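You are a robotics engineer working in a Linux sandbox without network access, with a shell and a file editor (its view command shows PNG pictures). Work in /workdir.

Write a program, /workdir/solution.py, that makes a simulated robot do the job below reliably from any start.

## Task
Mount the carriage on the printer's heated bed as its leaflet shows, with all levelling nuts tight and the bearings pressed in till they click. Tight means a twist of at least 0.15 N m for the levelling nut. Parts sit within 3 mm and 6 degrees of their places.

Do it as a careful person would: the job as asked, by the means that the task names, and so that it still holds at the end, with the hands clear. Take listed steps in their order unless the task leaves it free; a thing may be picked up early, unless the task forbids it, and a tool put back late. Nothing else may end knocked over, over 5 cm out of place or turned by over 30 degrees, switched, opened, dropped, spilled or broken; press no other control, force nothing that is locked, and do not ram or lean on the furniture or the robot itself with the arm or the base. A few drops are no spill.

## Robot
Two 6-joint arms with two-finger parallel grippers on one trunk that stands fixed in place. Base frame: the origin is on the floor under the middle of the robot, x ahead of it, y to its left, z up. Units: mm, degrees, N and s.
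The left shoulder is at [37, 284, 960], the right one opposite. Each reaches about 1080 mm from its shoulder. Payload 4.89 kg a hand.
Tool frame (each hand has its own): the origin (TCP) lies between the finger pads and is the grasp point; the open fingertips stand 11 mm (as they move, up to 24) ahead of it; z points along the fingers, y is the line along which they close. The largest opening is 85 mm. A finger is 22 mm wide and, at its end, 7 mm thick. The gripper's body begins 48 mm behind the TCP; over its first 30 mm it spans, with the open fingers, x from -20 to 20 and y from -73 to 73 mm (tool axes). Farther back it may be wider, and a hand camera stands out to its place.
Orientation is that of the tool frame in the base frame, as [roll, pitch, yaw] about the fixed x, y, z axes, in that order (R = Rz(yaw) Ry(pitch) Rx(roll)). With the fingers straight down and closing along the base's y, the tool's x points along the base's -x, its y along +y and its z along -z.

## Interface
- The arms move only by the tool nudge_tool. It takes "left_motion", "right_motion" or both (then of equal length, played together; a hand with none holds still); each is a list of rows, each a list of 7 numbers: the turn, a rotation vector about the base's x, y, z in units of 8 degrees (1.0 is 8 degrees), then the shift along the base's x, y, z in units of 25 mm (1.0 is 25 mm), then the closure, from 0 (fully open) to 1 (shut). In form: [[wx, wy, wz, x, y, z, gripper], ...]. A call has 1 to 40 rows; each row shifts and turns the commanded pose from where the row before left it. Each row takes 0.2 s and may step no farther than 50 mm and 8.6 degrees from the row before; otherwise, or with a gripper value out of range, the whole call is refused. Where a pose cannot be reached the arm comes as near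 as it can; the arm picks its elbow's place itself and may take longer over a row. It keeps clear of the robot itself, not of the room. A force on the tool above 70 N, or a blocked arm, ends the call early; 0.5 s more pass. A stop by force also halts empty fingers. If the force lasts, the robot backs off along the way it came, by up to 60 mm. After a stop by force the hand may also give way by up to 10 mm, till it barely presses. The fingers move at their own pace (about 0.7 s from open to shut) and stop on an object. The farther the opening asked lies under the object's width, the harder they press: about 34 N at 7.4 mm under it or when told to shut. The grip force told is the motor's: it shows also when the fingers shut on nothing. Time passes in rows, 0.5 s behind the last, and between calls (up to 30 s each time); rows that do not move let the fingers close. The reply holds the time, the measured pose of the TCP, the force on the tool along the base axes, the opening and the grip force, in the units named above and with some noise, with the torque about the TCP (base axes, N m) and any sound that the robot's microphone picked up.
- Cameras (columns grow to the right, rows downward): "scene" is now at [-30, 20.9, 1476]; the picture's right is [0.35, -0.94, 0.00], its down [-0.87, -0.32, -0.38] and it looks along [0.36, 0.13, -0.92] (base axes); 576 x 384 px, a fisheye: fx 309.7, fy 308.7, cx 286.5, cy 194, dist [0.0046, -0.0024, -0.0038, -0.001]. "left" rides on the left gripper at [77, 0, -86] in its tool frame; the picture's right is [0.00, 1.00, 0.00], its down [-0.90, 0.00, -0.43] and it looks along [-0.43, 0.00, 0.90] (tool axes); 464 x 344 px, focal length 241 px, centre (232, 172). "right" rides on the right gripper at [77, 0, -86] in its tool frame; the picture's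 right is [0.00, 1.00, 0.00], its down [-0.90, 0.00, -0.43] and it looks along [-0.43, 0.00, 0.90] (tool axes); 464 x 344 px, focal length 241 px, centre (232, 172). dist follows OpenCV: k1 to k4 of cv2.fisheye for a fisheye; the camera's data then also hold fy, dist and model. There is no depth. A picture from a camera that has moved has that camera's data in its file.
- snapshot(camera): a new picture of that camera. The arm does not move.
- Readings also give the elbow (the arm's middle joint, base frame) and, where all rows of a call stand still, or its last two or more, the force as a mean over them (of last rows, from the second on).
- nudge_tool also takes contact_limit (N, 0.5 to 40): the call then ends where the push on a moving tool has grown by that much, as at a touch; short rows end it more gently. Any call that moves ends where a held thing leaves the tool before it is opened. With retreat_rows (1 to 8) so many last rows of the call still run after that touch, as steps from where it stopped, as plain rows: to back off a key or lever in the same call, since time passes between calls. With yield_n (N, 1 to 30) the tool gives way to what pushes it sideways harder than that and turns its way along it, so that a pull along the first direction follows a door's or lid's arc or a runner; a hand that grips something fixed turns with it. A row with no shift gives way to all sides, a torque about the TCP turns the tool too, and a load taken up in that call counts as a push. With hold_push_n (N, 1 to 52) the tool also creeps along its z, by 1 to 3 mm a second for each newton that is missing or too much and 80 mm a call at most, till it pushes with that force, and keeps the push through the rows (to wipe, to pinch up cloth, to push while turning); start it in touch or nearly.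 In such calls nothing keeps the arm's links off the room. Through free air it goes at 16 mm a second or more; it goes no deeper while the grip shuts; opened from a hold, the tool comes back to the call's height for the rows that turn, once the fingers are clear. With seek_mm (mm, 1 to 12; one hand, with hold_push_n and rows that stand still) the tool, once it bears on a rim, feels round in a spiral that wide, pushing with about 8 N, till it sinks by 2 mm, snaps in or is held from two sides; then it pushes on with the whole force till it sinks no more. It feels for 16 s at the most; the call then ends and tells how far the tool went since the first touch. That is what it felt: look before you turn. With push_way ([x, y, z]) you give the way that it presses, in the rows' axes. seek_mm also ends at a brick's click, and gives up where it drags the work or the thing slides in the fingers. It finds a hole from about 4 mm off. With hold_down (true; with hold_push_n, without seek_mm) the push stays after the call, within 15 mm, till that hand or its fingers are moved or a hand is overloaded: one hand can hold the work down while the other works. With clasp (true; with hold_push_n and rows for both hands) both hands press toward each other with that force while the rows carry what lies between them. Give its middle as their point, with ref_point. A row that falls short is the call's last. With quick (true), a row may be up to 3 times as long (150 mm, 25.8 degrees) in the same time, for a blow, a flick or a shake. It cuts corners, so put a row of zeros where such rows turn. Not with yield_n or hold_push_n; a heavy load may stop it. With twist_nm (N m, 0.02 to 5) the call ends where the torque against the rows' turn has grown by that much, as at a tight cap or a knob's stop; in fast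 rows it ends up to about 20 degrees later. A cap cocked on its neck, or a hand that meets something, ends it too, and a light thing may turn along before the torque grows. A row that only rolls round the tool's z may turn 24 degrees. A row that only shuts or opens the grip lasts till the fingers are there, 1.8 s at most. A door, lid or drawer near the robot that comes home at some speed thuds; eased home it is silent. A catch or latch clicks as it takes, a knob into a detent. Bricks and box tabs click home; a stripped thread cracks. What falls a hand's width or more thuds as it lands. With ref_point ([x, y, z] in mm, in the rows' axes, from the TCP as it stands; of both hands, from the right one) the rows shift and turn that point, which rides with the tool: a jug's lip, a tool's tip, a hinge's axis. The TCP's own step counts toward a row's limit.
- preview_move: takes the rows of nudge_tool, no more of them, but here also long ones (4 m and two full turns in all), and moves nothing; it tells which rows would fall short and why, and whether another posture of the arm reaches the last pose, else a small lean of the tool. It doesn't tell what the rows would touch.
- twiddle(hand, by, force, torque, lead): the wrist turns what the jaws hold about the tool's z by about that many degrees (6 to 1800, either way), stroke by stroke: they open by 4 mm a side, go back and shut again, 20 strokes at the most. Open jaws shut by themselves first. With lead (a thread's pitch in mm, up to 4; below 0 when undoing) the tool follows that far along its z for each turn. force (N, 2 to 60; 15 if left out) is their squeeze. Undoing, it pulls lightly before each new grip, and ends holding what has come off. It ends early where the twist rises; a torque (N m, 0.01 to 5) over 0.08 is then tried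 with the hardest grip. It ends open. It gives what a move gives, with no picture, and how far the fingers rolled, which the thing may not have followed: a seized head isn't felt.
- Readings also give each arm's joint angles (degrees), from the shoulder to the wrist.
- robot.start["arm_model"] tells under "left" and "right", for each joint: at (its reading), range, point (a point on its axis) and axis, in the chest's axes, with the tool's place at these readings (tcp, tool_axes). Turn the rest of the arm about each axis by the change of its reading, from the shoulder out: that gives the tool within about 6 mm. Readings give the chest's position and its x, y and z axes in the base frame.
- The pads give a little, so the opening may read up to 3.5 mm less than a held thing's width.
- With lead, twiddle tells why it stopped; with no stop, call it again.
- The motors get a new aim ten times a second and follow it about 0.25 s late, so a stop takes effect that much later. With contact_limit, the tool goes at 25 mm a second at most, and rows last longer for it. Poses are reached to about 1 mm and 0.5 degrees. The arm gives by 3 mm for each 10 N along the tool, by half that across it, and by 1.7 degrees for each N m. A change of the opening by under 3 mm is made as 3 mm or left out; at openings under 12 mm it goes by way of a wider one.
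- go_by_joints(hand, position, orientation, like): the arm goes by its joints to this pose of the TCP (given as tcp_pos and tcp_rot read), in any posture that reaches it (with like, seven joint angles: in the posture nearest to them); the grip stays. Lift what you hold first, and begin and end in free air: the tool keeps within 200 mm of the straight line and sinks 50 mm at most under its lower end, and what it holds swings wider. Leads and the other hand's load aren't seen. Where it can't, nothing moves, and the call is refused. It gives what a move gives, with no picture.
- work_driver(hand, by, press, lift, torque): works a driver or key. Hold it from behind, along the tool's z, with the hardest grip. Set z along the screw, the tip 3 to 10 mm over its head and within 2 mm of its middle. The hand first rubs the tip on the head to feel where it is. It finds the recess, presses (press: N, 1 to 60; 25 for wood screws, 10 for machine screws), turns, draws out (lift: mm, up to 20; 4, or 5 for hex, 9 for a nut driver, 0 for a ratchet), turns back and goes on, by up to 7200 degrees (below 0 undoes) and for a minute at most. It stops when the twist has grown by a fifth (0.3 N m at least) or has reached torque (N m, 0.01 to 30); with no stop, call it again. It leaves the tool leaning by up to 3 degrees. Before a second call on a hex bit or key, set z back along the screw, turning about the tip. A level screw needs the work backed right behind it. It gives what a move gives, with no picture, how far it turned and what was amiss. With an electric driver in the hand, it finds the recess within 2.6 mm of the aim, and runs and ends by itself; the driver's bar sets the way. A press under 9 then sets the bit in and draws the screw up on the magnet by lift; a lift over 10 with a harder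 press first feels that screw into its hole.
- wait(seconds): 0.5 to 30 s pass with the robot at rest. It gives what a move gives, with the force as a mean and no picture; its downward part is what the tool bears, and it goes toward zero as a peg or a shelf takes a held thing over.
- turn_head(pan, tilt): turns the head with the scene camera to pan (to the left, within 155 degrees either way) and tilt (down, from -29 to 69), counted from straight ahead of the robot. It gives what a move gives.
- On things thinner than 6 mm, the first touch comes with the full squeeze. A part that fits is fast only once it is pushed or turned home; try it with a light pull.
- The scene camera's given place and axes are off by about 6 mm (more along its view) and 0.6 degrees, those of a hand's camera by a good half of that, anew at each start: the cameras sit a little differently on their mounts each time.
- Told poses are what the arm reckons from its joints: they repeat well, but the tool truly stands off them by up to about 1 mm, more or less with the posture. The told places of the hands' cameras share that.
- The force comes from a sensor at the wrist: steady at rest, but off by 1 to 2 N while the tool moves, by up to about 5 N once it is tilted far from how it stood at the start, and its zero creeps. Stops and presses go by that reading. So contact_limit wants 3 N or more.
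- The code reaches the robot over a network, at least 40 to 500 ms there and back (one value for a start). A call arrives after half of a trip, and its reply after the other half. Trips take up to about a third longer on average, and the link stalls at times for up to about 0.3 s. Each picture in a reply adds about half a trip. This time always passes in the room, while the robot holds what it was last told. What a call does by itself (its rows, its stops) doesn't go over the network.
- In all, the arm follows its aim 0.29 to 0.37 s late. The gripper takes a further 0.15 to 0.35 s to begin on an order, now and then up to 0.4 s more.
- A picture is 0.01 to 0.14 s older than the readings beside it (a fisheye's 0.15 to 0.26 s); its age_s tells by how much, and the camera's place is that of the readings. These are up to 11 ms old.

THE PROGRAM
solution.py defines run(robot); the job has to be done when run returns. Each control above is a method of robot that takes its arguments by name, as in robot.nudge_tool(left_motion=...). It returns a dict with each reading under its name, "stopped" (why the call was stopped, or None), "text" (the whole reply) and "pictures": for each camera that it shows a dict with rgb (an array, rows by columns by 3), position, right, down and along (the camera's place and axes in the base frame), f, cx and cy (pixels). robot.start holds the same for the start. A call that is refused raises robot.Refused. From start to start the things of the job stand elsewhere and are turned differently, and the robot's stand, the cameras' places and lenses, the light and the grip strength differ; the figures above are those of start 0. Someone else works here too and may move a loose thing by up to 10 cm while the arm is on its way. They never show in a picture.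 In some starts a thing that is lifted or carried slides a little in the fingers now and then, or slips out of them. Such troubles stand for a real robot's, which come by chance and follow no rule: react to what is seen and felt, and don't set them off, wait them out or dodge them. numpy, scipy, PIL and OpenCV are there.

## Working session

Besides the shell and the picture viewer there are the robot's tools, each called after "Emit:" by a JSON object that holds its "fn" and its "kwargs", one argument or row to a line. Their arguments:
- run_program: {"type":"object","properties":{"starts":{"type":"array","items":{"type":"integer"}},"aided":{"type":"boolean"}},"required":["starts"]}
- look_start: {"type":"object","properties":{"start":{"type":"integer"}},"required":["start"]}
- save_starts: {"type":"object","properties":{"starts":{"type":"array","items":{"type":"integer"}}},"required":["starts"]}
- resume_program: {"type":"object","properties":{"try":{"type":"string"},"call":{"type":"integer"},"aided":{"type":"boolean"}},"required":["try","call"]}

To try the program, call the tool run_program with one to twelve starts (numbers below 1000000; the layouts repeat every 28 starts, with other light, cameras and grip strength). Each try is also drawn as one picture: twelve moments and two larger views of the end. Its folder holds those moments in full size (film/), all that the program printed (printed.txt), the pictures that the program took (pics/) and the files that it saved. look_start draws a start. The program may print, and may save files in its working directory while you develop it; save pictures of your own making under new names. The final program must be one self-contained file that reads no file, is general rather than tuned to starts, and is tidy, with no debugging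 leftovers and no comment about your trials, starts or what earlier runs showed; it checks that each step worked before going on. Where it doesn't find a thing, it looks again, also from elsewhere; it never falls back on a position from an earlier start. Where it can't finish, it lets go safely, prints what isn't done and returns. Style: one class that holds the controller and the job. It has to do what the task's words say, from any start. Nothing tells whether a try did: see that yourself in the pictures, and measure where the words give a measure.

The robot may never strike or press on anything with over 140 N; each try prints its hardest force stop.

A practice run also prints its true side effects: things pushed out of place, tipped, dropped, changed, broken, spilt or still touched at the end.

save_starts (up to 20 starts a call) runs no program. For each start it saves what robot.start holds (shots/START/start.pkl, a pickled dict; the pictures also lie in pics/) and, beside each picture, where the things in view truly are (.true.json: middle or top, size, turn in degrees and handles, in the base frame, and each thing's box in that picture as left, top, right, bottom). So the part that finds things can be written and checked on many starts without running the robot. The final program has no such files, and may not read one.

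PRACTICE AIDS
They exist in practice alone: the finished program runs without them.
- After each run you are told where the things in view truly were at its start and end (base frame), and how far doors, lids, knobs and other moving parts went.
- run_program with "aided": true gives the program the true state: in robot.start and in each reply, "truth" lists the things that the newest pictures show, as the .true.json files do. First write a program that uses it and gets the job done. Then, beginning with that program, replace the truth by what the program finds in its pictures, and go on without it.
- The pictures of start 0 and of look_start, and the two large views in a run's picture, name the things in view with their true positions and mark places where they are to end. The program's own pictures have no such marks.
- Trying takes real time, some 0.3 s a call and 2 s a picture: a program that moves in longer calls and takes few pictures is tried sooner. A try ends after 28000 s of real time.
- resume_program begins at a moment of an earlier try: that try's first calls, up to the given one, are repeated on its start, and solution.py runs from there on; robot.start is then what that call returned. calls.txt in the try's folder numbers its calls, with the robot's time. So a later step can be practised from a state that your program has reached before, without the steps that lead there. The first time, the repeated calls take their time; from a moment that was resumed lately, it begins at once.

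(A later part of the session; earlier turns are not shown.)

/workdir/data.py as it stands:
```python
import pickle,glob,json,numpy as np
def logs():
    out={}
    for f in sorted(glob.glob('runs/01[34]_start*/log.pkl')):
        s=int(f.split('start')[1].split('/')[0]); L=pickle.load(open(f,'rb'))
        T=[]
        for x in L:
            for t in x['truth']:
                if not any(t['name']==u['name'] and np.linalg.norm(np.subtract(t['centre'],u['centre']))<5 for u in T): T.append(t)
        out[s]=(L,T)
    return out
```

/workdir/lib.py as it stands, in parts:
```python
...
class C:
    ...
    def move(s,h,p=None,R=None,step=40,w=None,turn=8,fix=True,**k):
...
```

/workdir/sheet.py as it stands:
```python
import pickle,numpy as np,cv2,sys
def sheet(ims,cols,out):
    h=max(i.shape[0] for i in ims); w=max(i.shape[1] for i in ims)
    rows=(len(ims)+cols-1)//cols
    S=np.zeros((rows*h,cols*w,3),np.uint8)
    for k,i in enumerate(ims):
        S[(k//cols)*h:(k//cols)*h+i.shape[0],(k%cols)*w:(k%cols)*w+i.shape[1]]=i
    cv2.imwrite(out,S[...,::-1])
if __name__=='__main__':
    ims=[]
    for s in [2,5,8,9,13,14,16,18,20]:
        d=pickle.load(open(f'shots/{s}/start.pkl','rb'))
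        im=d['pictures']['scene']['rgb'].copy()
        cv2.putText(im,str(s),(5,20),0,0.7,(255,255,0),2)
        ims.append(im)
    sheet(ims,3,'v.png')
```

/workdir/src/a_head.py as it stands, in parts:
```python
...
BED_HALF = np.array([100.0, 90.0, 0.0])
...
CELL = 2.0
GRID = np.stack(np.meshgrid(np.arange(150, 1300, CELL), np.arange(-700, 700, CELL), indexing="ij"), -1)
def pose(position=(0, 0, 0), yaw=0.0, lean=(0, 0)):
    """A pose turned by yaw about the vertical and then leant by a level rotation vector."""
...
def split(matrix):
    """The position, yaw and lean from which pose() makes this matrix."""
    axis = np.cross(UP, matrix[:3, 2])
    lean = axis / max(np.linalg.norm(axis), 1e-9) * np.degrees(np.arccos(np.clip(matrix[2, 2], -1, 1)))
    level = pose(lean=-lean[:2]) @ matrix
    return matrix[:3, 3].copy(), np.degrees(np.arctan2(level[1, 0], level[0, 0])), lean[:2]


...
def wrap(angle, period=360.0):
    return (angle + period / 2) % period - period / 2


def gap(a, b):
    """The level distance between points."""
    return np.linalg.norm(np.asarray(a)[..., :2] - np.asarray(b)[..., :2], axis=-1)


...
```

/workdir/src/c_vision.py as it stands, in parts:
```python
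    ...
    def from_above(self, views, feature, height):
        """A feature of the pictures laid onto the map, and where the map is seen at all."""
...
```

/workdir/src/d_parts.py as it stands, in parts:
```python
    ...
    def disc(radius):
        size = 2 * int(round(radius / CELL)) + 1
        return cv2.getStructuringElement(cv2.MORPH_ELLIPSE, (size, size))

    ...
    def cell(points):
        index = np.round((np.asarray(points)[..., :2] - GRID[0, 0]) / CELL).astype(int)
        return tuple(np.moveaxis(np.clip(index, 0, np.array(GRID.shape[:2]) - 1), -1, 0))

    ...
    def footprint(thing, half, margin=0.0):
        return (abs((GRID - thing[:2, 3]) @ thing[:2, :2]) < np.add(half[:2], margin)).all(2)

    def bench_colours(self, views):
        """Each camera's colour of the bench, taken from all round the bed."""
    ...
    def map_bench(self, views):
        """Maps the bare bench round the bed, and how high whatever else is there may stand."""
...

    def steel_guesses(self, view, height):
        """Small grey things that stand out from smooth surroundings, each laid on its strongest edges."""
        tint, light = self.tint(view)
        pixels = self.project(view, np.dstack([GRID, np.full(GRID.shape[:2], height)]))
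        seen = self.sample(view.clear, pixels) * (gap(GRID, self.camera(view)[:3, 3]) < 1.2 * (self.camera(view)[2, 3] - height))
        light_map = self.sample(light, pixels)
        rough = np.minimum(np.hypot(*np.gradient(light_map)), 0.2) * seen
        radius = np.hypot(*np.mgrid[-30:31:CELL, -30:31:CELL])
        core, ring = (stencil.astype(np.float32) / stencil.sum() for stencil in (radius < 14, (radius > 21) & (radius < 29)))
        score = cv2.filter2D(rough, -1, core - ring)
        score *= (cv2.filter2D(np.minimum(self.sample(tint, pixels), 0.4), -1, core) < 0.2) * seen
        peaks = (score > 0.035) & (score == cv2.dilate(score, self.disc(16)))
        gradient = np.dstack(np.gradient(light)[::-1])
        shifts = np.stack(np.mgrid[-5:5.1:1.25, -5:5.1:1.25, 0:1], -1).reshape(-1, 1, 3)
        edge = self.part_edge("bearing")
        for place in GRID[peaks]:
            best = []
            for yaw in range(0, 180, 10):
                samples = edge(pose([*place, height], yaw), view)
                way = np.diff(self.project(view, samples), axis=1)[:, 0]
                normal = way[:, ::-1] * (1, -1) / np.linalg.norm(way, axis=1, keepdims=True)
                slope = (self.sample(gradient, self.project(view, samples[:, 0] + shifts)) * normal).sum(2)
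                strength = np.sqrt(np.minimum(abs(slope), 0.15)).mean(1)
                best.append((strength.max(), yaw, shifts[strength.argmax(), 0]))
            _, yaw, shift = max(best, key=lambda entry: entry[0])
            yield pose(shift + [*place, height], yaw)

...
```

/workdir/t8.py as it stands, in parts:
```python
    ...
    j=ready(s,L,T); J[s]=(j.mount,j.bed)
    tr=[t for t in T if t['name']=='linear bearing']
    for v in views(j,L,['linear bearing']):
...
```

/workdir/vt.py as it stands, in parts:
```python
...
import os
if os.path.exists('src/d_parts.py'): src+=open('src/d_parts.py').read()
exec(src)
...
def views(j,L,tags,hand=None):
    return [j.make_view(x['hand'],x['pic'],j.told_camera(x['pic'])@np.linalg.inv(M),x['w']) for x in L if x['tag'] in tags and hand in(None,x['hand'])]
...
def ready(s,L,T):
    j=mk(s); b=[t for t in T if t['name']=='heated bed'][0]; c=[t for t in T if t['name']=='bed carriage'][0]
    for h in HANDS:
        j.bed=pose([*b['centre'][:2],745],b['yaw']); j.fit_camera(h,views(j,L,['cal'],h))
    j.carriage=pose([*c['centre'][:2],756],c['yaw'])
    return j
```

View /workdir/v.png

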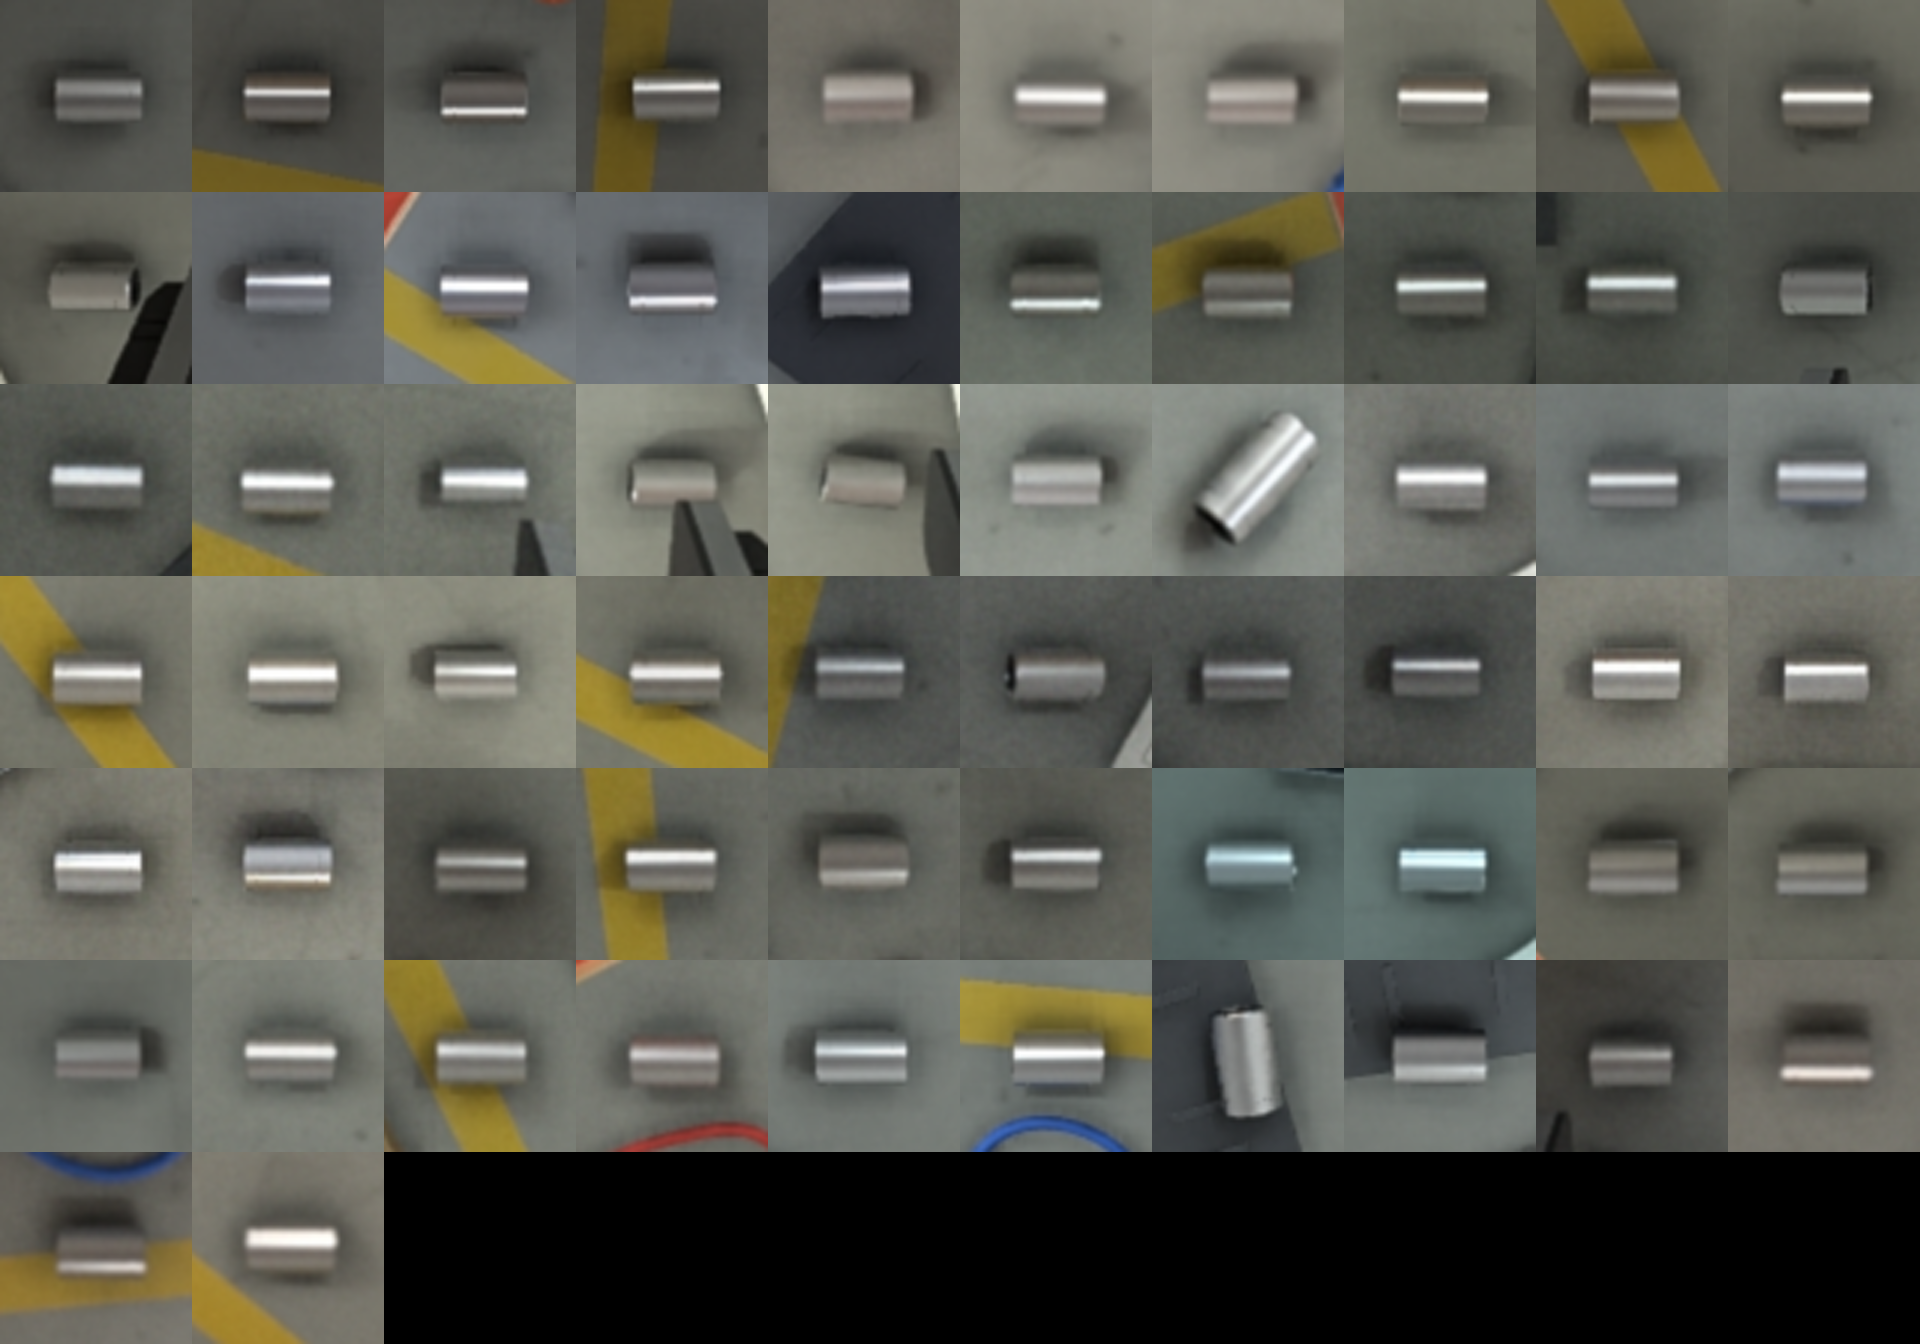

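View /workdir/v1.png

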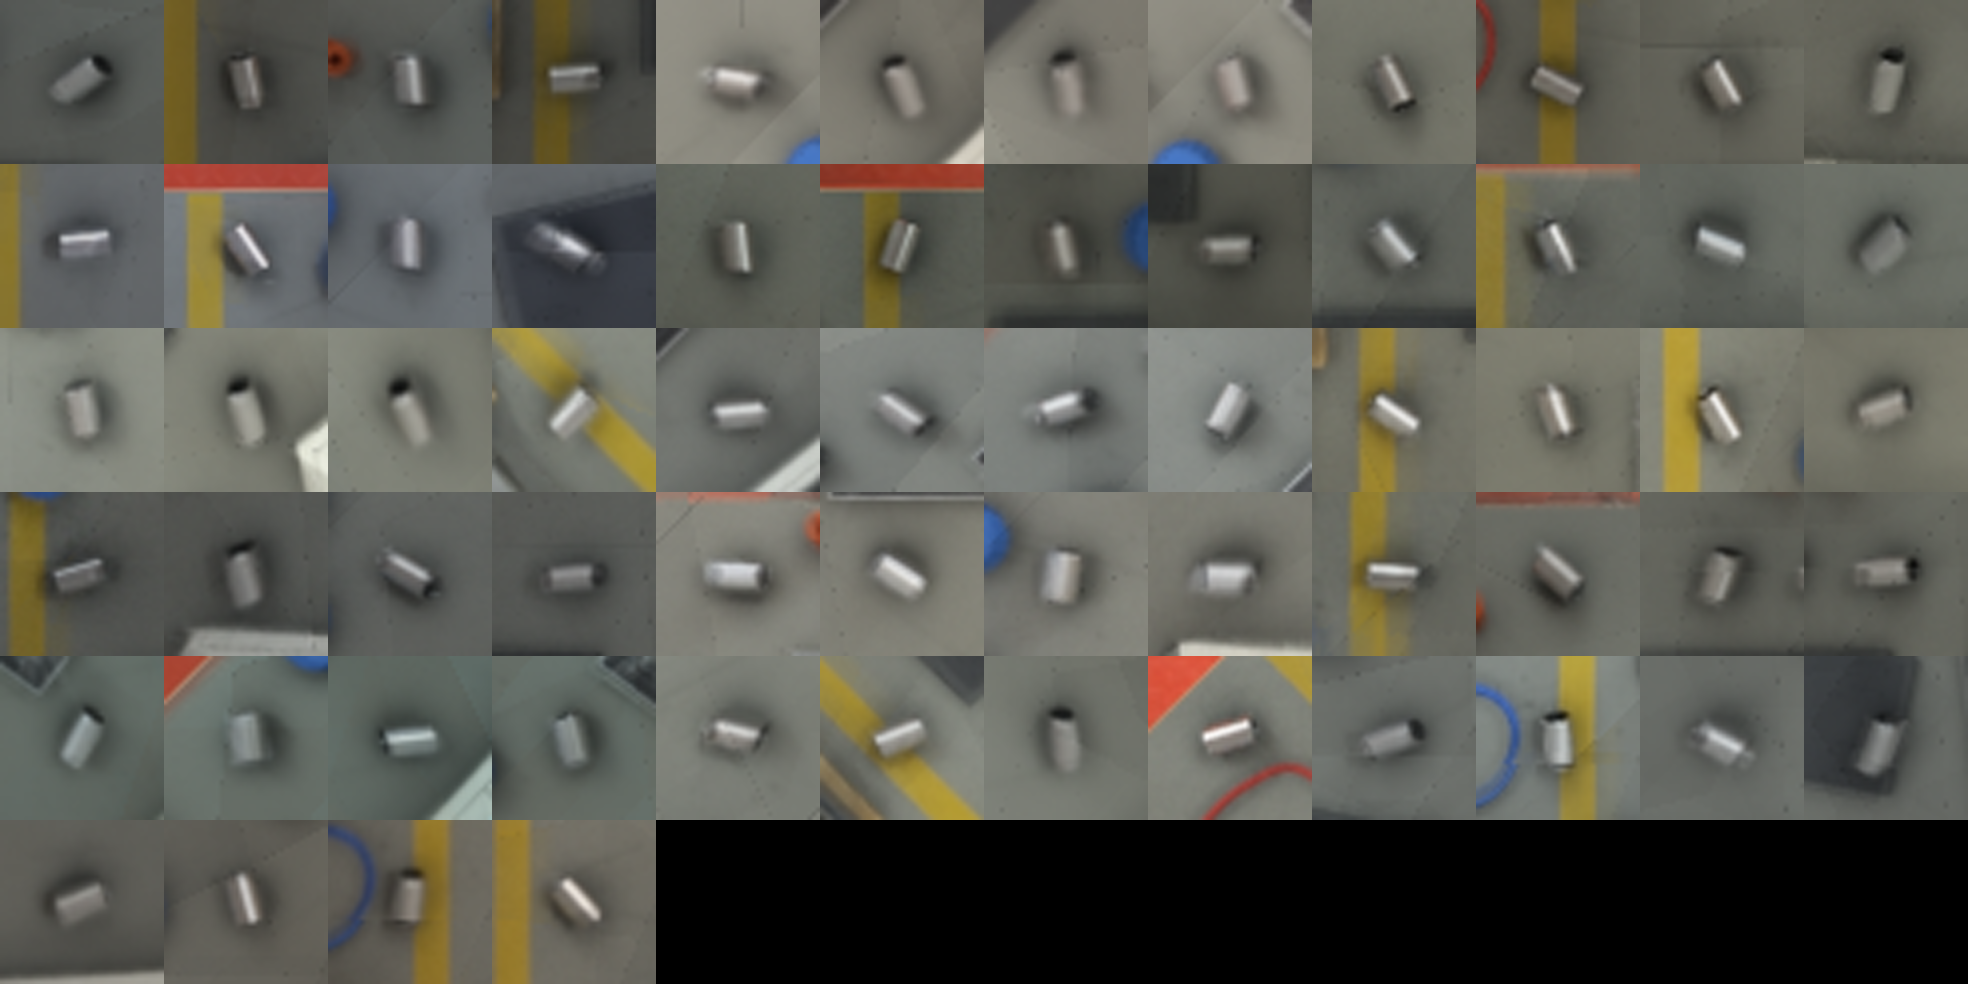

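```bash
cd /workdir && python - <<'E'
s=open('src/d_parts.py').read()
a=s.index("    def steel_guesses"); 
s=s[:a]+'''    def steel_guesses(self, views, height):
        """Grey bars that are brighter than all four of their sides, on smooth and dull ground."""
        def shine(view):
            return np.clip(np.log((view.rgb + 4) / (self.bench_colour[view.hand] + 4)).min(2), -0.7, 0.5)

        def mean(image, stencil):
            return cv2.filter2D(image, -1, stencil.astype(np.float32) / stencil.sum())

        light, seen = self.from_above(views, shine, height)
        local = np.stack(np.mgrid[-32:33:CELL, -32:33:CELL], -1)
        yaws = np.arange(0, 180, 12)
        scores = []
        for yaw in yaws:
            x, y = (local @ pose(yaw=yaw)[:2, :2]).transpose(2, 0, 1)
            sides = [(abs(x - 10.5 * sign) < 2.2) & (abs(y) < 10) for sign in (1, -1)]
            sides += [(abs(y - 15 * sign) < 2.2) & (abs(x) < 6) for sign in (1, -1)]
            sides = np.array([mean(light, side) for side in sides])
            scores.append(mean(light, (abs(x) < 6.2) & (abs(y) < 11.2)) - (sides.max(0) + sides.mean(0)) / 2)
        score = np.max(scores, 0) * cv2.erode(seen.astype(np.uint8), self.disc(16))
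        radius = np.linalg.norm(local, axis=2)
        ring = (radius > 20) & (radius < 31)
        glare = mean(np.maximum(light - 0.25, 0), ring)
        rough = mean(np.minimum(np.hypot(*np.gradient(light)), 0.1), ring)
        core = mean(light, radius < 6)
        peaks = (score > 0.05) & (score == cv2.dilate(score, self.disc(16)))
        return [(pose([*GRID[i, j], height], yaws[np.argmax([layer[i, j] for layer in scores])]), score[i, j], glare[i,j], rough[i,j], core[i,j])
                for i, j in np.argwhere(peaks)]
'''
open('src/d_parts.py','w').write(s)
E
cat > t7.py <<'E'
from vt import *
from sheet import sheet
D=logs(); ims=[]
res=[]
for s,(L,T) in list(D.items()):
    j=ready(s,L,T); t0=time.time()
    vs=views(j,L,['A','B','fine','cal'])
    j.bench_colour=j.bench_colours(vs); j.map_bench(vs)
    off=cv2.distanceTransform((~j.bench).astype(np.uint8),cv2.DIST_L2,3)*CELL
    tr=[t for t in T if t['name']=='linear bearing']
    cov=j.footprint(j.bed,BED_HALF,5)|j.footprint(j.carriage,(91,76),0)
    m=np.dstack([j.from_above(vs,lambda v:v.rgb[...,k],748.)[0] for k in range(3)])
    R=[]
    for p,sc,gl,ro,co in j.steel_guesses(vs,748.):
        c=p[:3,3]; d,i=min((gap(c,t['centre']),i) for i,t in enumerate(tr))
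        a,b=j.cell(c)
        if d<10 or (off[a,b]<55 and not cov[a,b]): R.append(dict(s=s,t=d<10,d=d,sc=sc,gl=gl,ro=ro,co=co,off=off[a,b],dy=wrap(split(p)[1]+90-tr[i]['yaw'],180),im=np.pad(m,((20,20),(20,20),(0,0)))[a:a+41,b:b+41].astype(np.uint8)))
    print(s,'T',[(round(float(r['sc']),2),round(float(r['gl']),3),round(float(r['ro']),3),round(float(r['co']),2),int(r['off']),round(r['d']),round(r['dy'])) for r in R if r['t']])
    res+=R
F=sorted([r for r in res if not r['t'] and r['gl']<.02 and r['co']>-.2],key=lambda r:-r['sc'])[:48]
for r in F:
    im=cv2.resize(r['im'],None,fx=4,fy=4,interpolation=cv2.INTER_CUBIC); cv2.putText(im,'%d %.2f o%d'%(r['s'],r['sc'],r['off']),(2,12),0,.45,(255,255,0),1);cv2.putText(im,'g%.3f r%.3f %.2f'%(r['gl'],r['ro'],r['co']),(2,155),0,.42,(255,255,0),1); ims.append(im)
sheet(ims,12,'v.png')
E
python t7.py
```

```text
41 T [(0.37, 0.0, 0.026, 0.2, 16, 1, 11), (0.47, -0.0, 0.03, 0.11, 15, 0, -6), (0.42, 0.0, 0.024, 0.15, 12, 1, 12), (0.59, 0.0, 0.036, 0.16, 15, 1, 6)]
42 T [(0.27, 0.0, 0.022, 0.25, 9, 1, 33), (0.29, 0.0, 0.024, 0.15, 13, 2, -9), (0.32, 0.0, 0.018, 0.09, 15, 4, -2), (0.21, -0.0, 0.022, 0.08, 15, 4, 9)]
44 T [(0.23, 0.0, 0.019, 0.16, 10, 0, -7), (0.49, -0.0, 0.03, 0.06, 15, 1, 3), (0.4, 0.0, 0.021, 0.14, 15, 2, -11), (0.44, -0.0, 0.022, 0.13, 16, 3, 7)]
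48 T [(0.34, -0.0, 0.035, 0.13, 10, 1, 8), (0.32, -0.0, 0.021, 0.16, 13, 2, 4), (0.47, 0.0, 0.032, 0.15, 23, 4, -13), (0.38, 0.0, 0.018, 0.15, 13, 1, 6)]
28 T [(0.59, -0.0, 0.037, 0.16, 11, 1, 2), (0.37, 0.0, 0.019, 0.21, 13, 0, -1), (0.43, 0.0, 0.026, 0.21, 18, 2, -7), (0.44, 0.0, 0.027, 0.2, 13, 2, 10)]
29 T [(0.4, -0.0, 0.028, 0.15, 15, 2, -7), (0.44, 0.0, 0.021, 0.22, 15, 2, 2), (0.25, 0.0, 0.02, 0.08, 16, 3, -10), (0.43, 0.0, 0.023, 0.3, 15, 1, 9)]
33 T [(0.32, 0.0, 0.023, 0.07, 13, 1, -3), (0.36, 0.001, 0.03, 0.09, 16, 4, 2), (0.25, 0.0, 0.025, 0.04, 16, 4, 18), (0.42, -0.0, 0.038, 0.14, 18, 1, -1)]
36 T [(0.32, 0.0, 0.021, 0.31, 14, 0, -3), (0.25, 0.0, 0.02, 0.26, 13, 1, -13), (0.31, 0.0, 0.024, 0.33, 8, 2, 6), (0.44, 0.0, 0.021, 0.25, 13, 2, 7)]
37 T [(0.4, -0.0, 0.035, 0.31, 9, 3, 0), (0.32, 0.0, 0.014, 0.27, 13, 2, -2), (0.5, 0.0, 0.036, 0.29, 13, 3, -1), (0.34, 0.0, 0.017, 0.19, 15, 2, 4)]
46 T [(0.29, -0.0, 0.021, 0.17, 12, 2, 7), (0.41, 0.0, 0.028, 0.06, 14, 2, 7), (0.36, 0.0, 0.021, 0.14, 11, 2, 5), (0.53, 0.004, 0.042, 0.15, 17, 2, 4)]
47 T [(0.39, 0.0, 0.024, 0.35, 13, 3, 15), (0.46, -0.0, 0.03, 0.24, 17, 3, 2), (0.46, 0.0, 0.02, 0.33, 14, 2, -3), (0.43, -0.0, 0.028, 0.32, 16, 4, -11)]
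50 T [(0.3, 0.0, 0.021, 0.15, 12, 2, 5), (0.49, 0.0, 0.042, 0.22, 13, 1, -7), (0.44, 0.0, 0.022, 0.12, 16, 2, 2), (0.37, 0.0, 0.023, 0.13, 10, 3, 7)]
51 T [(0.34, 0.0, 0.025, 0.22, 15, 1, -2), (0.39, 0.0, 0.022, 0.19, 13, 1, 4), (0.5, 0.0, 0.025, 0.24, 13, 2, 5), (0.42, 0.0, 0.017, 0.25, 14, 2, -2)]
53 T [(0.33, 0.0, 0.02, 0.19, 15, 1, 38), (0.24, 0.0, 0.02, 0.03, 11, 4, 2), (0.37, 0.0, 0.037, 0.15, 59, 2, 7), (0.4, 0.0, 0.038, 0.12, 8, 1, 2)]
54 T [(0.55, 0.0, 0.056, 0.25, 19, 3, 1), (0.32, -0.0, 0.022, 0.11, 12, 4, 4), (0.51, -0.0, 0.033, 0.03, 18, 7, 2), (0.37, -0.0, 0.021, 0.27, 16, 1, 15)]
55 T [(0.42, -0.0, 0.031, 0.26, 8, 2, 11), (0.42, 0.0, 0.015, 0.22, 13, 1, 2), (0.5, -0.0, 0.052, 0.06, 21, 1, 0), (0.41, 0.0, 0.022, 0.17, 15, 1, 2)]
```

View /workdir/v.png

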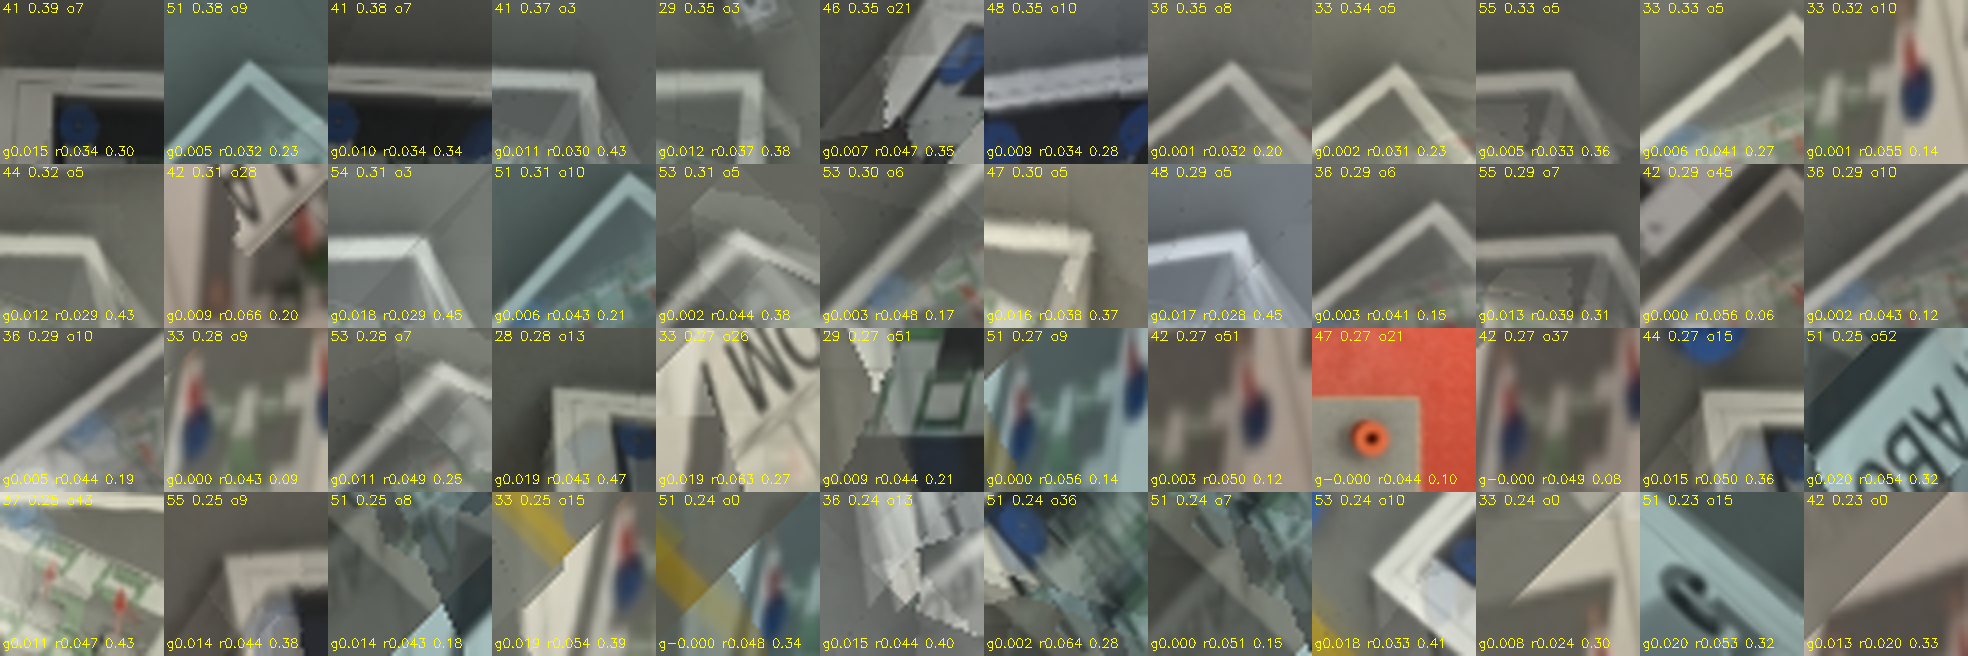

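```bash
cd /workdir && python - <<'E'
s=open('src/d_parts.py').read()
s=s.replace("- (sides.max(0) + sides.mean(0)) / 2)","- sides.max(0))")
s=s.replace('''        glare = mean(np.maximum(light - 0.25, 0), ring)
''','''        glare = mean(light, radius < 6) - cv2.dilate(mean(light, radius < 4), ((radius > 19) & (radius < 25)).astype(np.uint8))
''')
s=s.replace("rough = mean(np.minimum(np.hypot(*np.gradient(light)), 0.1), ring)","rough = mean(self.from_above(views, self.bare, self.table)[0], ring)")
open('src/d_parts.py','w').write(s)
s=open('t7.py').read()
s=s.replace("r['gl']<.02 and r['co']>-.2","r['gl']>-.05 and r['co']>-.2").replace("off[a,b]<55","off[a,b]<75").replace("[:48]","[:36]").replace(",3)",",2)").replace("DIST_L2,2","DIST_L2,3").replace(",int(r['off']),round(r['d']),round(r['dy']))",")")
open('t7.py','w').write(s)
E
python t7.py
```

```text
41 T [(0.31, 0.3, 0.92, 0.2), (0.42, 0.34, 0.85, 0.11), (0.35, 0.25, 0.96, 0.15), (0.55, 0.42, 0.58, 0.16)]
42 T [(0.21, 0.17, 0.91, 0.25), (0.24, 0.1, 0.95, 0.15), (0.26, 0.12, 0.96, 0.08), (0.12, 0.05, 0.92, 0.08)]
44 T [(0.18, 0.13, 0.97, 0.16), (0.44, 0.25, 0.69, 0.06), (0.36, 0.27, 0.97, 0.17), (0.4, 0.2, 0.95, 0.13)]
48 T [(0.29, 0.11, 0.57, 0.13), (0.28, 0.21, 0.96, 0.16), (0.42, 0.39, 0.26, 0.15), (0.32, 0.27, 0.92, 0.15)]
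28 T [(0.52, 0.19, 0.67, 0.16), (0.3, 0.21, 0.96, 0.21), (0.39, 0.34, 0.82, 0.21), (0.39, 0.39, 0.83, 0.2)]
29 T [(0.35, 0.32, 0.87, 0.18), (0.41, 0.4, 0.95, 0.21), (0.19, 0.11, 0.95, 0.08), (0.37, 0.35, 0.94, 0.3)]
33 T [(0.27, 0.07, 0.97, 0.06), (0.28, 0.19, 0.89, 0.09), (0.16, 0.12, 0.89, 0.04), (0.36, 0.32, 0.63, 0.17)]
36 T [(0.24, 0.18, 0.95, 0.34), (0.19, 0.2, 0.96, 0.26), (0.22, 0.21, 0.92, 0.3), (0.43, 0.32, 0.98, 0.25)]
37 T [(0.3, 0.24, 0.62, 0.31), (0.28, 0.25, 0.98, 0.27), (0.37, 0.36, 0.61, 0.32), (0.28, 0.18, 0.98, 0.19)]
46 T [(0.23, 0.19, 0.96, 0.17), (0.39, 0.23, 0.71, 0.07), (0.33, 0.26, 0.95, 0.14), (0.5, 0.13, 0.83, 0.15)]
47 T [(0.33, 0.32, 0.93, 0.35), (0.42, 0.3, 0.9, 0.24), (0.41, 0.35, 0.97, 0.33), (0.39, 0.42, 0.84, 0.32)]
50 T [(0.24, 0.2, 0.97, 0.17), (0.44, 0.31, 0.61, 0.22), (0.39, 0.22, 0.95, 0.12), (0.32, 0.26, 0.96, 0.12)]
51 T [(0.27, 0.14, 0.93, 0.22), (0.34, 0.22, 0.97, 0.19), (0.47, 0.36, 0.96, 0.24), (0.34, 0.28, 0.92, 0.25)]
53 T [(0.31, 0.25, 0.95, 0.19), (0.15, 0.07, 0.97, 0.03), (0.32, 0.22, 0.84, 0.15), (0.29, 0.18, 0.62, 0.12)]
54 T [(0.46, 0.24, 0.52, 0.25), (0.26, 0.19, 0.96, 0.11), (0.48, 0.18, 0.44, 0.03), (0.33, 0.34, 0.92, 0.26)]
55 T [(0.38, 0.31, 0.82, 0.26), (0.39, 0.31, 0.96, 0.22), (0.46, 0.18, 0.47, 0.06), (0.36, 0.29, 0.92, 0.17)]
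```

View /workdir/v.png

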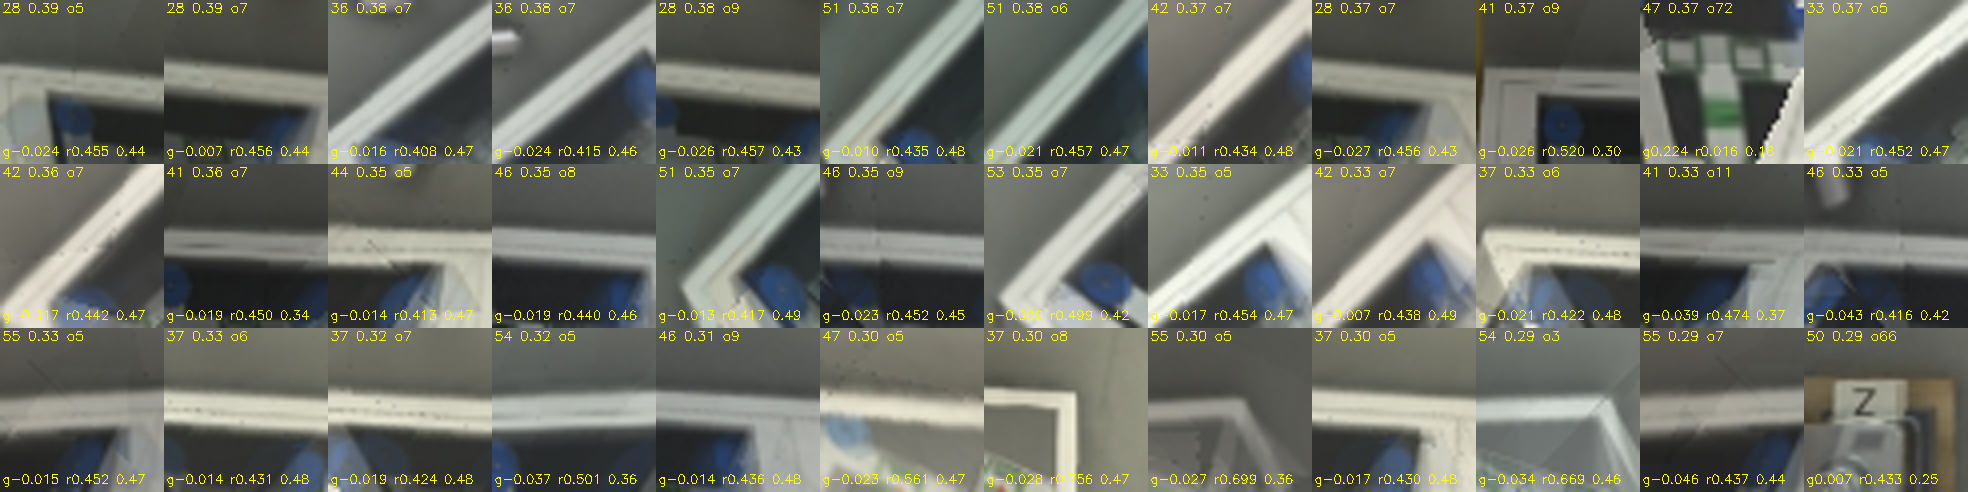

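```bash
cd /workdir && cat > prog.py <<'E'
def run(robot):
    np.set_printoptions(precision=1,suppress=True)
    c=C(robot); rng=np.random.default_rng(1)
    for h,sg in(('left',1),('right',-1)):
        g=c.grip[h]
        def step(d,n,still=1):
            c.last=robot.nudge_tool(**{h+'_motion':[[0,0,0,*(np.array(d)/n/25),g]]*n+[[0]*6+[g]]*still})
        for k in range(8):
            goal=np.array([rng.uniform(650,880),sg*rng.uniform(60,250),1100.])
            c.cmd[h]=(c.pose(h)[0],c.cmd[h][1]); c.move(h,goal+[20,5,0],fix=False)
            out=[]
            gain=1.0 if k%2 else 0.6
            for i in range(6):
                e=goal-c.pose(h)[0]; e[2]=-4
                if i: e[:2]*=gain
                step(e,2 if i else 3)
                out.append((c.pose(h)[0]-goal)[:2])
            step([0,0,-10],4); out.append((c.pose(h)[0]-goal)[:2])
            c.last=robot.wait(seconds=.5); out.append((c.pose(h)[0]-goal)[:2])
            print(h[0],gain,*out,c.last[h+'_tcp_rot'])
        c.move(h,[380,sg*400,1100])
E
cat lib.py prog.py > solution.py
```

```text
(no output)
```

Emit:
{"fn": "run_program", "kwargs": {
  "starts": [28,44],
  "aided": true
}}

```text
start 28: the program ran to its end; ended at 208 s after 148 calls; force stops 0; side effects: none; picture: runs/018_start28/film.png
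truly, at the start (base frame, mm): heated bed middle [827.0, 11.0, 759.0], turned -87.0 degrees; bed carriage middle [833.0, 268.0, 763.0], turned 4.0 degrees; silicone spacer middle [706.0, -27.0, 749.0], turned -150.0 degrees; silicone spacer middle [638.0, 201.0, 749.0], turned -64.0 degrees; silicone spacer middle [696.0, 113.0, 749.0], turned 33.0 degrees; silicone spacer middle [710.0, -280.0, 749.0], turned 37.0 degrees; levelling nut middle [675.0, -89.0, 747.0], turned 10.0 degrees; linear bearing middle [646.0, -190.0, 747.0], turned 7.0 degrees; levelling nut middle [723.0, -229.0, 747.0], turned 131.0 degrees; linear bearing middle [625.0, -293.0, 747.0], turned 160.0 degrees; levelling nut middle [785.0, -171.0, 747.0], turned 105.0 degrees; linear bearing middle [790.0, -221.0, 747.0], turned 13.0 degrees; levelling nut middle [885.0, -299.0, 747.0], turned 125.0 degrees; linear bearing middle [907.0, -132.0, 747.0], turned -88.0 degrees; red lead middle [680.0, -417.0, 742.0]; blue lead middle [770.0, -417.0, 742.0]
truly, at the end (base frame, mm): heated bed middle [827.0, 11.0, 759.0], turned -87.0 degrees; bed carriage middle [833.0, 268.0, 763.0], turned 4.0 degrees; silicone spacer middle [706.0, -27.0, 749.0], turned -150.0 degrees; silicone spacer middle [638.0, 201.0, 749.0], turned -64.0 degrees; silicone spacer middle [696.0, 113.0, 749.0], turned 33.0 degrees; silicone spacer middle [710.0, -280.0, 749.0], turned 37.0 degrees; levelling nut middle [675.0, -89.0, 747.0], turned 10.0 degrees; linear bearing middle [646.0, -190.0, 747.0], turned 7.0 degrees; levelling nut middle [723.0, -229.0, 747.0], turned 131.0 degrees; linear bearing middle [625.0, -293.0, 747.0], turned 160.0 degrees; levelling nut middle [785.0, -171.0, 747.0], turned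 105.0 degrees; linear bearing middle [790.0, -221.0, 747.0], turned 13.0 degrees; levelling nut middle [885.0, -299.0, 747.0], turned 125.0 degrees; linear bearing middle [907.0, -132.0, 747.0], turned -88.0 degrees
l 0.6 [1. 0.] [0.3 0.1] [ 0.3 -0.1] [-0.3  0.3] [-0.1  0.2] [-0.6 -0.4] [-0.9 -0.3] [-0.9 -0.3] [-180.0, 0.0, -180.0]
l 1.0 [-0.3  0.5] [0.1 0.4] [-0.3 -0.2] [ 0.5 -0.4] [-0.8 -0.1] [ 0.6 -0.1] [ 0.5 -0. ] [ 0.5 -0. ] [-180.0, 0.0, -180.0]
l 0.6 [ 0.3 -0. ] [0.5 0.1] [0.2 0.1] [ 0.4 -0. ] [-0.7  0.2] [0.3 0.2] [0.4 0.1] [0.4 0.1] [-180.0, 0.0, -180.0]
l 1.0 [-0.4  0.9] [ 0.4 -0.2] [-0.4  0.3] [0.  0.1] [ 0.  -0.1] [0.2 0.1] [0.2 0.3] [0.3 0.3] [-180.0, 0.0, -180.0]
l 0.6 [-0.6 -0.2] [-0.3  0.9] [ 0.1 -0.3] [ 0.1 -0.4] [0.4 0.1] [0.5 0.2] [0.4 0.1] [ 0.4 -0. ] [-180.0, 0.0, -180.0]
l 1.0 [ 0.2 -0.2] [ 0.1 -0. ] [ 0.4 -0.3] [-0.9  0.2] [ 0.9 -0.5] [0.2 0.7] [0.1 0.9] [0.1 0.9] [-180.0, 0.0, -180.0]
l 0.6 [ 0.1 -0.4] [-0.  -0.2] [0.2 0.3] [-0.   0.1] [-0.2  0.2] [-0.   0.2] [-0.   0.3] [-0.1  0.3] [-180.0, 0.0, -180.0]
l 1.0 [0.3 0.2] [ 0.1 -0.1] [0.2 0.2] [-0.2  0.2] [ 0.1 -0.7] [-0.1 -0.2] [-0.  -0.1] [-0.1  0. ] [-180.0, 0.0, -180.0]
r 0.6 [-0.3 -0.9] [0.3 0.2] [0.4 0.1] [0.2 0.2] [-0.1  0.4] [-0.4 -0.8] [-0.3 -0.6] [-0.3 -0.6] [-180.0, 0.0, -180.0]
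r 1.0 [ 0.3 -0.4] [-0.6  0.1] [ 0.3 -0.3] [-0.7  0.2] [ 0.4 -0.1] [ 0.3 -0.2] [ 0.3 -0.2] [ 0.3 -0.2] [-180.0, 0.0, -180.0]
r 0.6 [-0.3  0.2] [ 0.2 -0.2] [ 0.2 -0. ] [0.3 0.2] [ 0.  -0.8] [-0.2  0.5] [-0.5  0.4] [-0.5  0.4] [180.0, 0.3, -180.0]
r 1.0 [0.5 0.4] [-0.5 -0.4] [-0.2  0.1] [-0.2  0.1] [ 0.3 -0.1] [0.1 0. ] [ 0.4 -0.2] [ 0.4 -0.2] [180.0, 0.3, -180.0]
r 0.6 [-0.6 -0.5] [-0.2  0. ] [ 0.8 -0.2] [ 0.4 -0.3] [-0.1 -0.2] [0.4 0.7] [0.4 0.3] [0.4 0.4] [180.0, 0.3, -180.0]
r 1.0 [-0.3  0.6] [-0.2 -0.6] [0.4 0.6] [-0.2 -0.6] [0.  0.4] [-0.1 -0.1] [-0.1 -0.3] [-0.1 -0.3] [-180.0, 0.3, -180.0]
r 0.6 [ 0.6 -0.6] [ 0.9 -0.7] [0.1 0.8] [-0.3  0.3] [ 0.2 -0. ] [0.3 0.1] [-0.1  0.2] [-0.2  0.2] [-180.0, 0.3, -180.0]
r 1.0 [-0.1 -0.5] [0.3 0.2] [-0.5  0.5] [ 0.1 -0.9] [ 0.3 -0.2] [-0.4  0.1] [-0.3  0.1] [-0.2  0.1] [-180.0, 0.3, -180.0]

start 44: the program ran to its end; ended at 214 s after 148 calls; force stops 0; side effects: none; picture: runs/018_start44/film.png
truly, at the start (base frame, mm): heated bed middle [890.0, 66.0, 759.0], turned 8.0 degrees; bed carriage middle [912.0, 268.0, 763.0], turned 4.0 degrees; silicone spacer middle [687.0, 138.0, 749.0], turned -71.0 degrees; silicone spacer middle [684.0, 60.0, 749.0], turned 68.0 degrees; silicone spacer middle [734.0, 62.0, 749.0], turned -127.0 degrees; silicone spacer middle [697.0, 18.0, 749.0], turned 62.0 degrees; levelling nut middle [680.0, -251.0, 747.0], turned 85.0 degrees; linear bearing middle [722.0, -48.0, 747.0], turned 25.0 degrees; levelling nut middle [784.0, -101.0, 747.0], turned -132.0 degrees; linear bearing middle [751.0, -252.0, 747.0], turned 63.0 degrees; levelling nut middle [719.0, -147.0, 747.0], turned 128.0 degrees; linear bearing middle [824.0, -187.0, 747.0], turned -151.0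 degrees; levelling nut middle [1003.0, -181.0, 747.0], turned 6.0 degrees; red lead middle [730.0, -367.0, 742.0]; red plug middle [707.0, -482.0, 746.0], turned -180.0 degrees; blue lead middle [820.0, -367.0, 742.0]
truly, at the end (base frame, mm): heated bed middle [890.0, 66.0, 759.0], turned 8.0 degrees; bed carriage middle [912.0, 268.0, 763.0], turned 4.0 degrees; silicone spacer middle [687.0, 138.0, 749.0], turned -71.0 degrees; silicone spacer middle [684.0, 60.0, 749.0], turned 68.0 degrees; silicone spacer middle [734.0, 62.0, 749.0], turned -127.0 degrees; silicone spacer middle [697.0, 18.0, 749.0], turned 62.0 degrees; levelling nut middle [680.0, -251.0, 747.0], turned 85.0 degrees; linear bearing middle [722.0, -48.0, 747.0], turned 25.0 degrees; levelling nut middle [784.0, -101.0, 747.0], turned -132.0 degrees; linear bearing middle [751.0, -252.0, 747.0], turned 63.0 degrees; levelling nut middle [719.0, -147.0, 747.0], turned 128.0 degrees; linear bearing middle [824.0, -187.0, 747.0], turned -151.0 degrees; levelling nut middle [1003.0, -181.0, 747.0], turned 6.0 degrees; linear bearing middle [997.0, -63.0, 747.0], turned 167.0 degrees
l 0.6 [-0.   0.3] [-0.   0.3] [-0.  -0.5] [ 0.2 -0.5] [-0.   0.3] [-0.1  0.4] [-0.1  0.1] [-0.2  0.1] [-180.0, 0.0, -180.0]
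l 1.0 [ 0.4 -0.4] [-0.1  0.5] [-0.8  0.2] [ 0.6 -0.2] [-0.5  0.2] [-0.5 -0. ] [-0.2  0.4] [-0.2  0.4] [-180.0, 0.0, -180.0]
l 0.6 [0.5 1.1] [-0.1 -0. ] [-0.1  0.1] [-0.2 -0. ] [-0.   0.2] [-0.   0.1] [-0.2  0.3] [-0.2  0.3] [-180.0, 0.0, -180.0]
l 1.0 [-0.8  0.5] [ 0.3 -0.3] [0.  0.7] [-0.2 -0.3] [0.4 0.2] [-0.3 -0.1] [-0.1 -0.1] [-0.1 -0.1] [-180.0, 0.0, -180.0]
l 0.6 [-0.2 -0.1] [0.1 0.3] [-0.1  0.2] [-0.1 -0. ] [-0.1  0.1] [-0.1 -0.2] [-0.2 -0. ] [-0.2 -0. ] [-180.0, 0.0, -180.0]
l 1.0 [-0.  -0.8] [0.7 0.6] [-0.1 -0.8] [0.1 0.8] [ 0.4 -0.3] [-0.8  0.2] [-0.8  0.2] [-0.8  0.2] [-180.0, 0.0, -180.0]
l 0.6 [-0.5  0.1] [0.8 0.2] [-0.2  0.2] [ 0.8 -0.5] [0.5 0.5] [-0.1 -0.5] [-0.  -0.5] [-0.1 -0.5] [-180.0, 0.0, -180.0]
l 1.0 [0.3 0.3] [-0.3 -0.1] [-0.3  0. ] [0.3 0.2] [0.3 0.2] [ 1.  -0.4] [ 0.6 -0.6] [ 0.6 -0.6] [-180.0, 0.0, -180.0]
r 0.6 [ 0.6 -0.8] [ 0.4 -0. ] [0.1 0.1] [0.2 0.2] [0.1 0.1] [ 0.3 -0. ] [0.1 0.3] [0.1 0.3] [-180.0, 0.0, 180.0]
r 1.0 [1.2 0.2] [-0.6 -0.2] [ 0.2 -0.1] [0.3 0. ] [-0.3 -0.3] [-0.5 -0.3] [-0.4 -0.2] [-0.4 -0.2] [-180.0, 0.0, 180.0]
r 0.6 [ 0. -0.] [ 0.  -0.1] [0.  0.1] [-0.2 -0. ] [ 0.1 -0. ] [0.1 0.1] [0.  0.1] [0.  0.1] [-180.0, 0.0, 180.0]
r 1.0 [0.5 0.7] [-0.4 -0.7] [0.1 0.1] [0.  0.1] [0.1 0.2] [-1.  -0.1] [-0.2  0. ] [-0.3  0. ] [-179.9, 0.0, 180.0]
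r 0.6 [-1.   0.2] [ 0.9 -0.2] [0.4 0.8] [-0.2 -0.6] [0.1 0.4] [0.2 0.4] [0.  0.3] [0.  0.3] [180.0, 0.3, -179.9]
r 1.0 [-0.2 -0.2] [-0.1 -0.3] [-0.3 -0.1] [-0.4 -0.3] [0.6 0. ] [-0.4  0.6] [-0.6  0.5] [-0.6  0.5] [180.0, 0.3, -179.9]
r 0.6 [-0.   0.1] [-0.   0.1] [0.2 0.2] [-0.1  0.2] [-0.   0.4] [ 0.3 -0.5] [ 0.1 -0.5] [ 0.1 -0.5] [180.0, 0.3, -179.9]
r 1.0 [-0.1 -0.2] [ 0.2 -0.2] [0.1 0. ] [ 0.1 -0.3] [ 0.3 -0.1] [-1.   0.1] [-0.8  0.1] [-0.7  0.1] [180.0, 0.3, -179.9]
```

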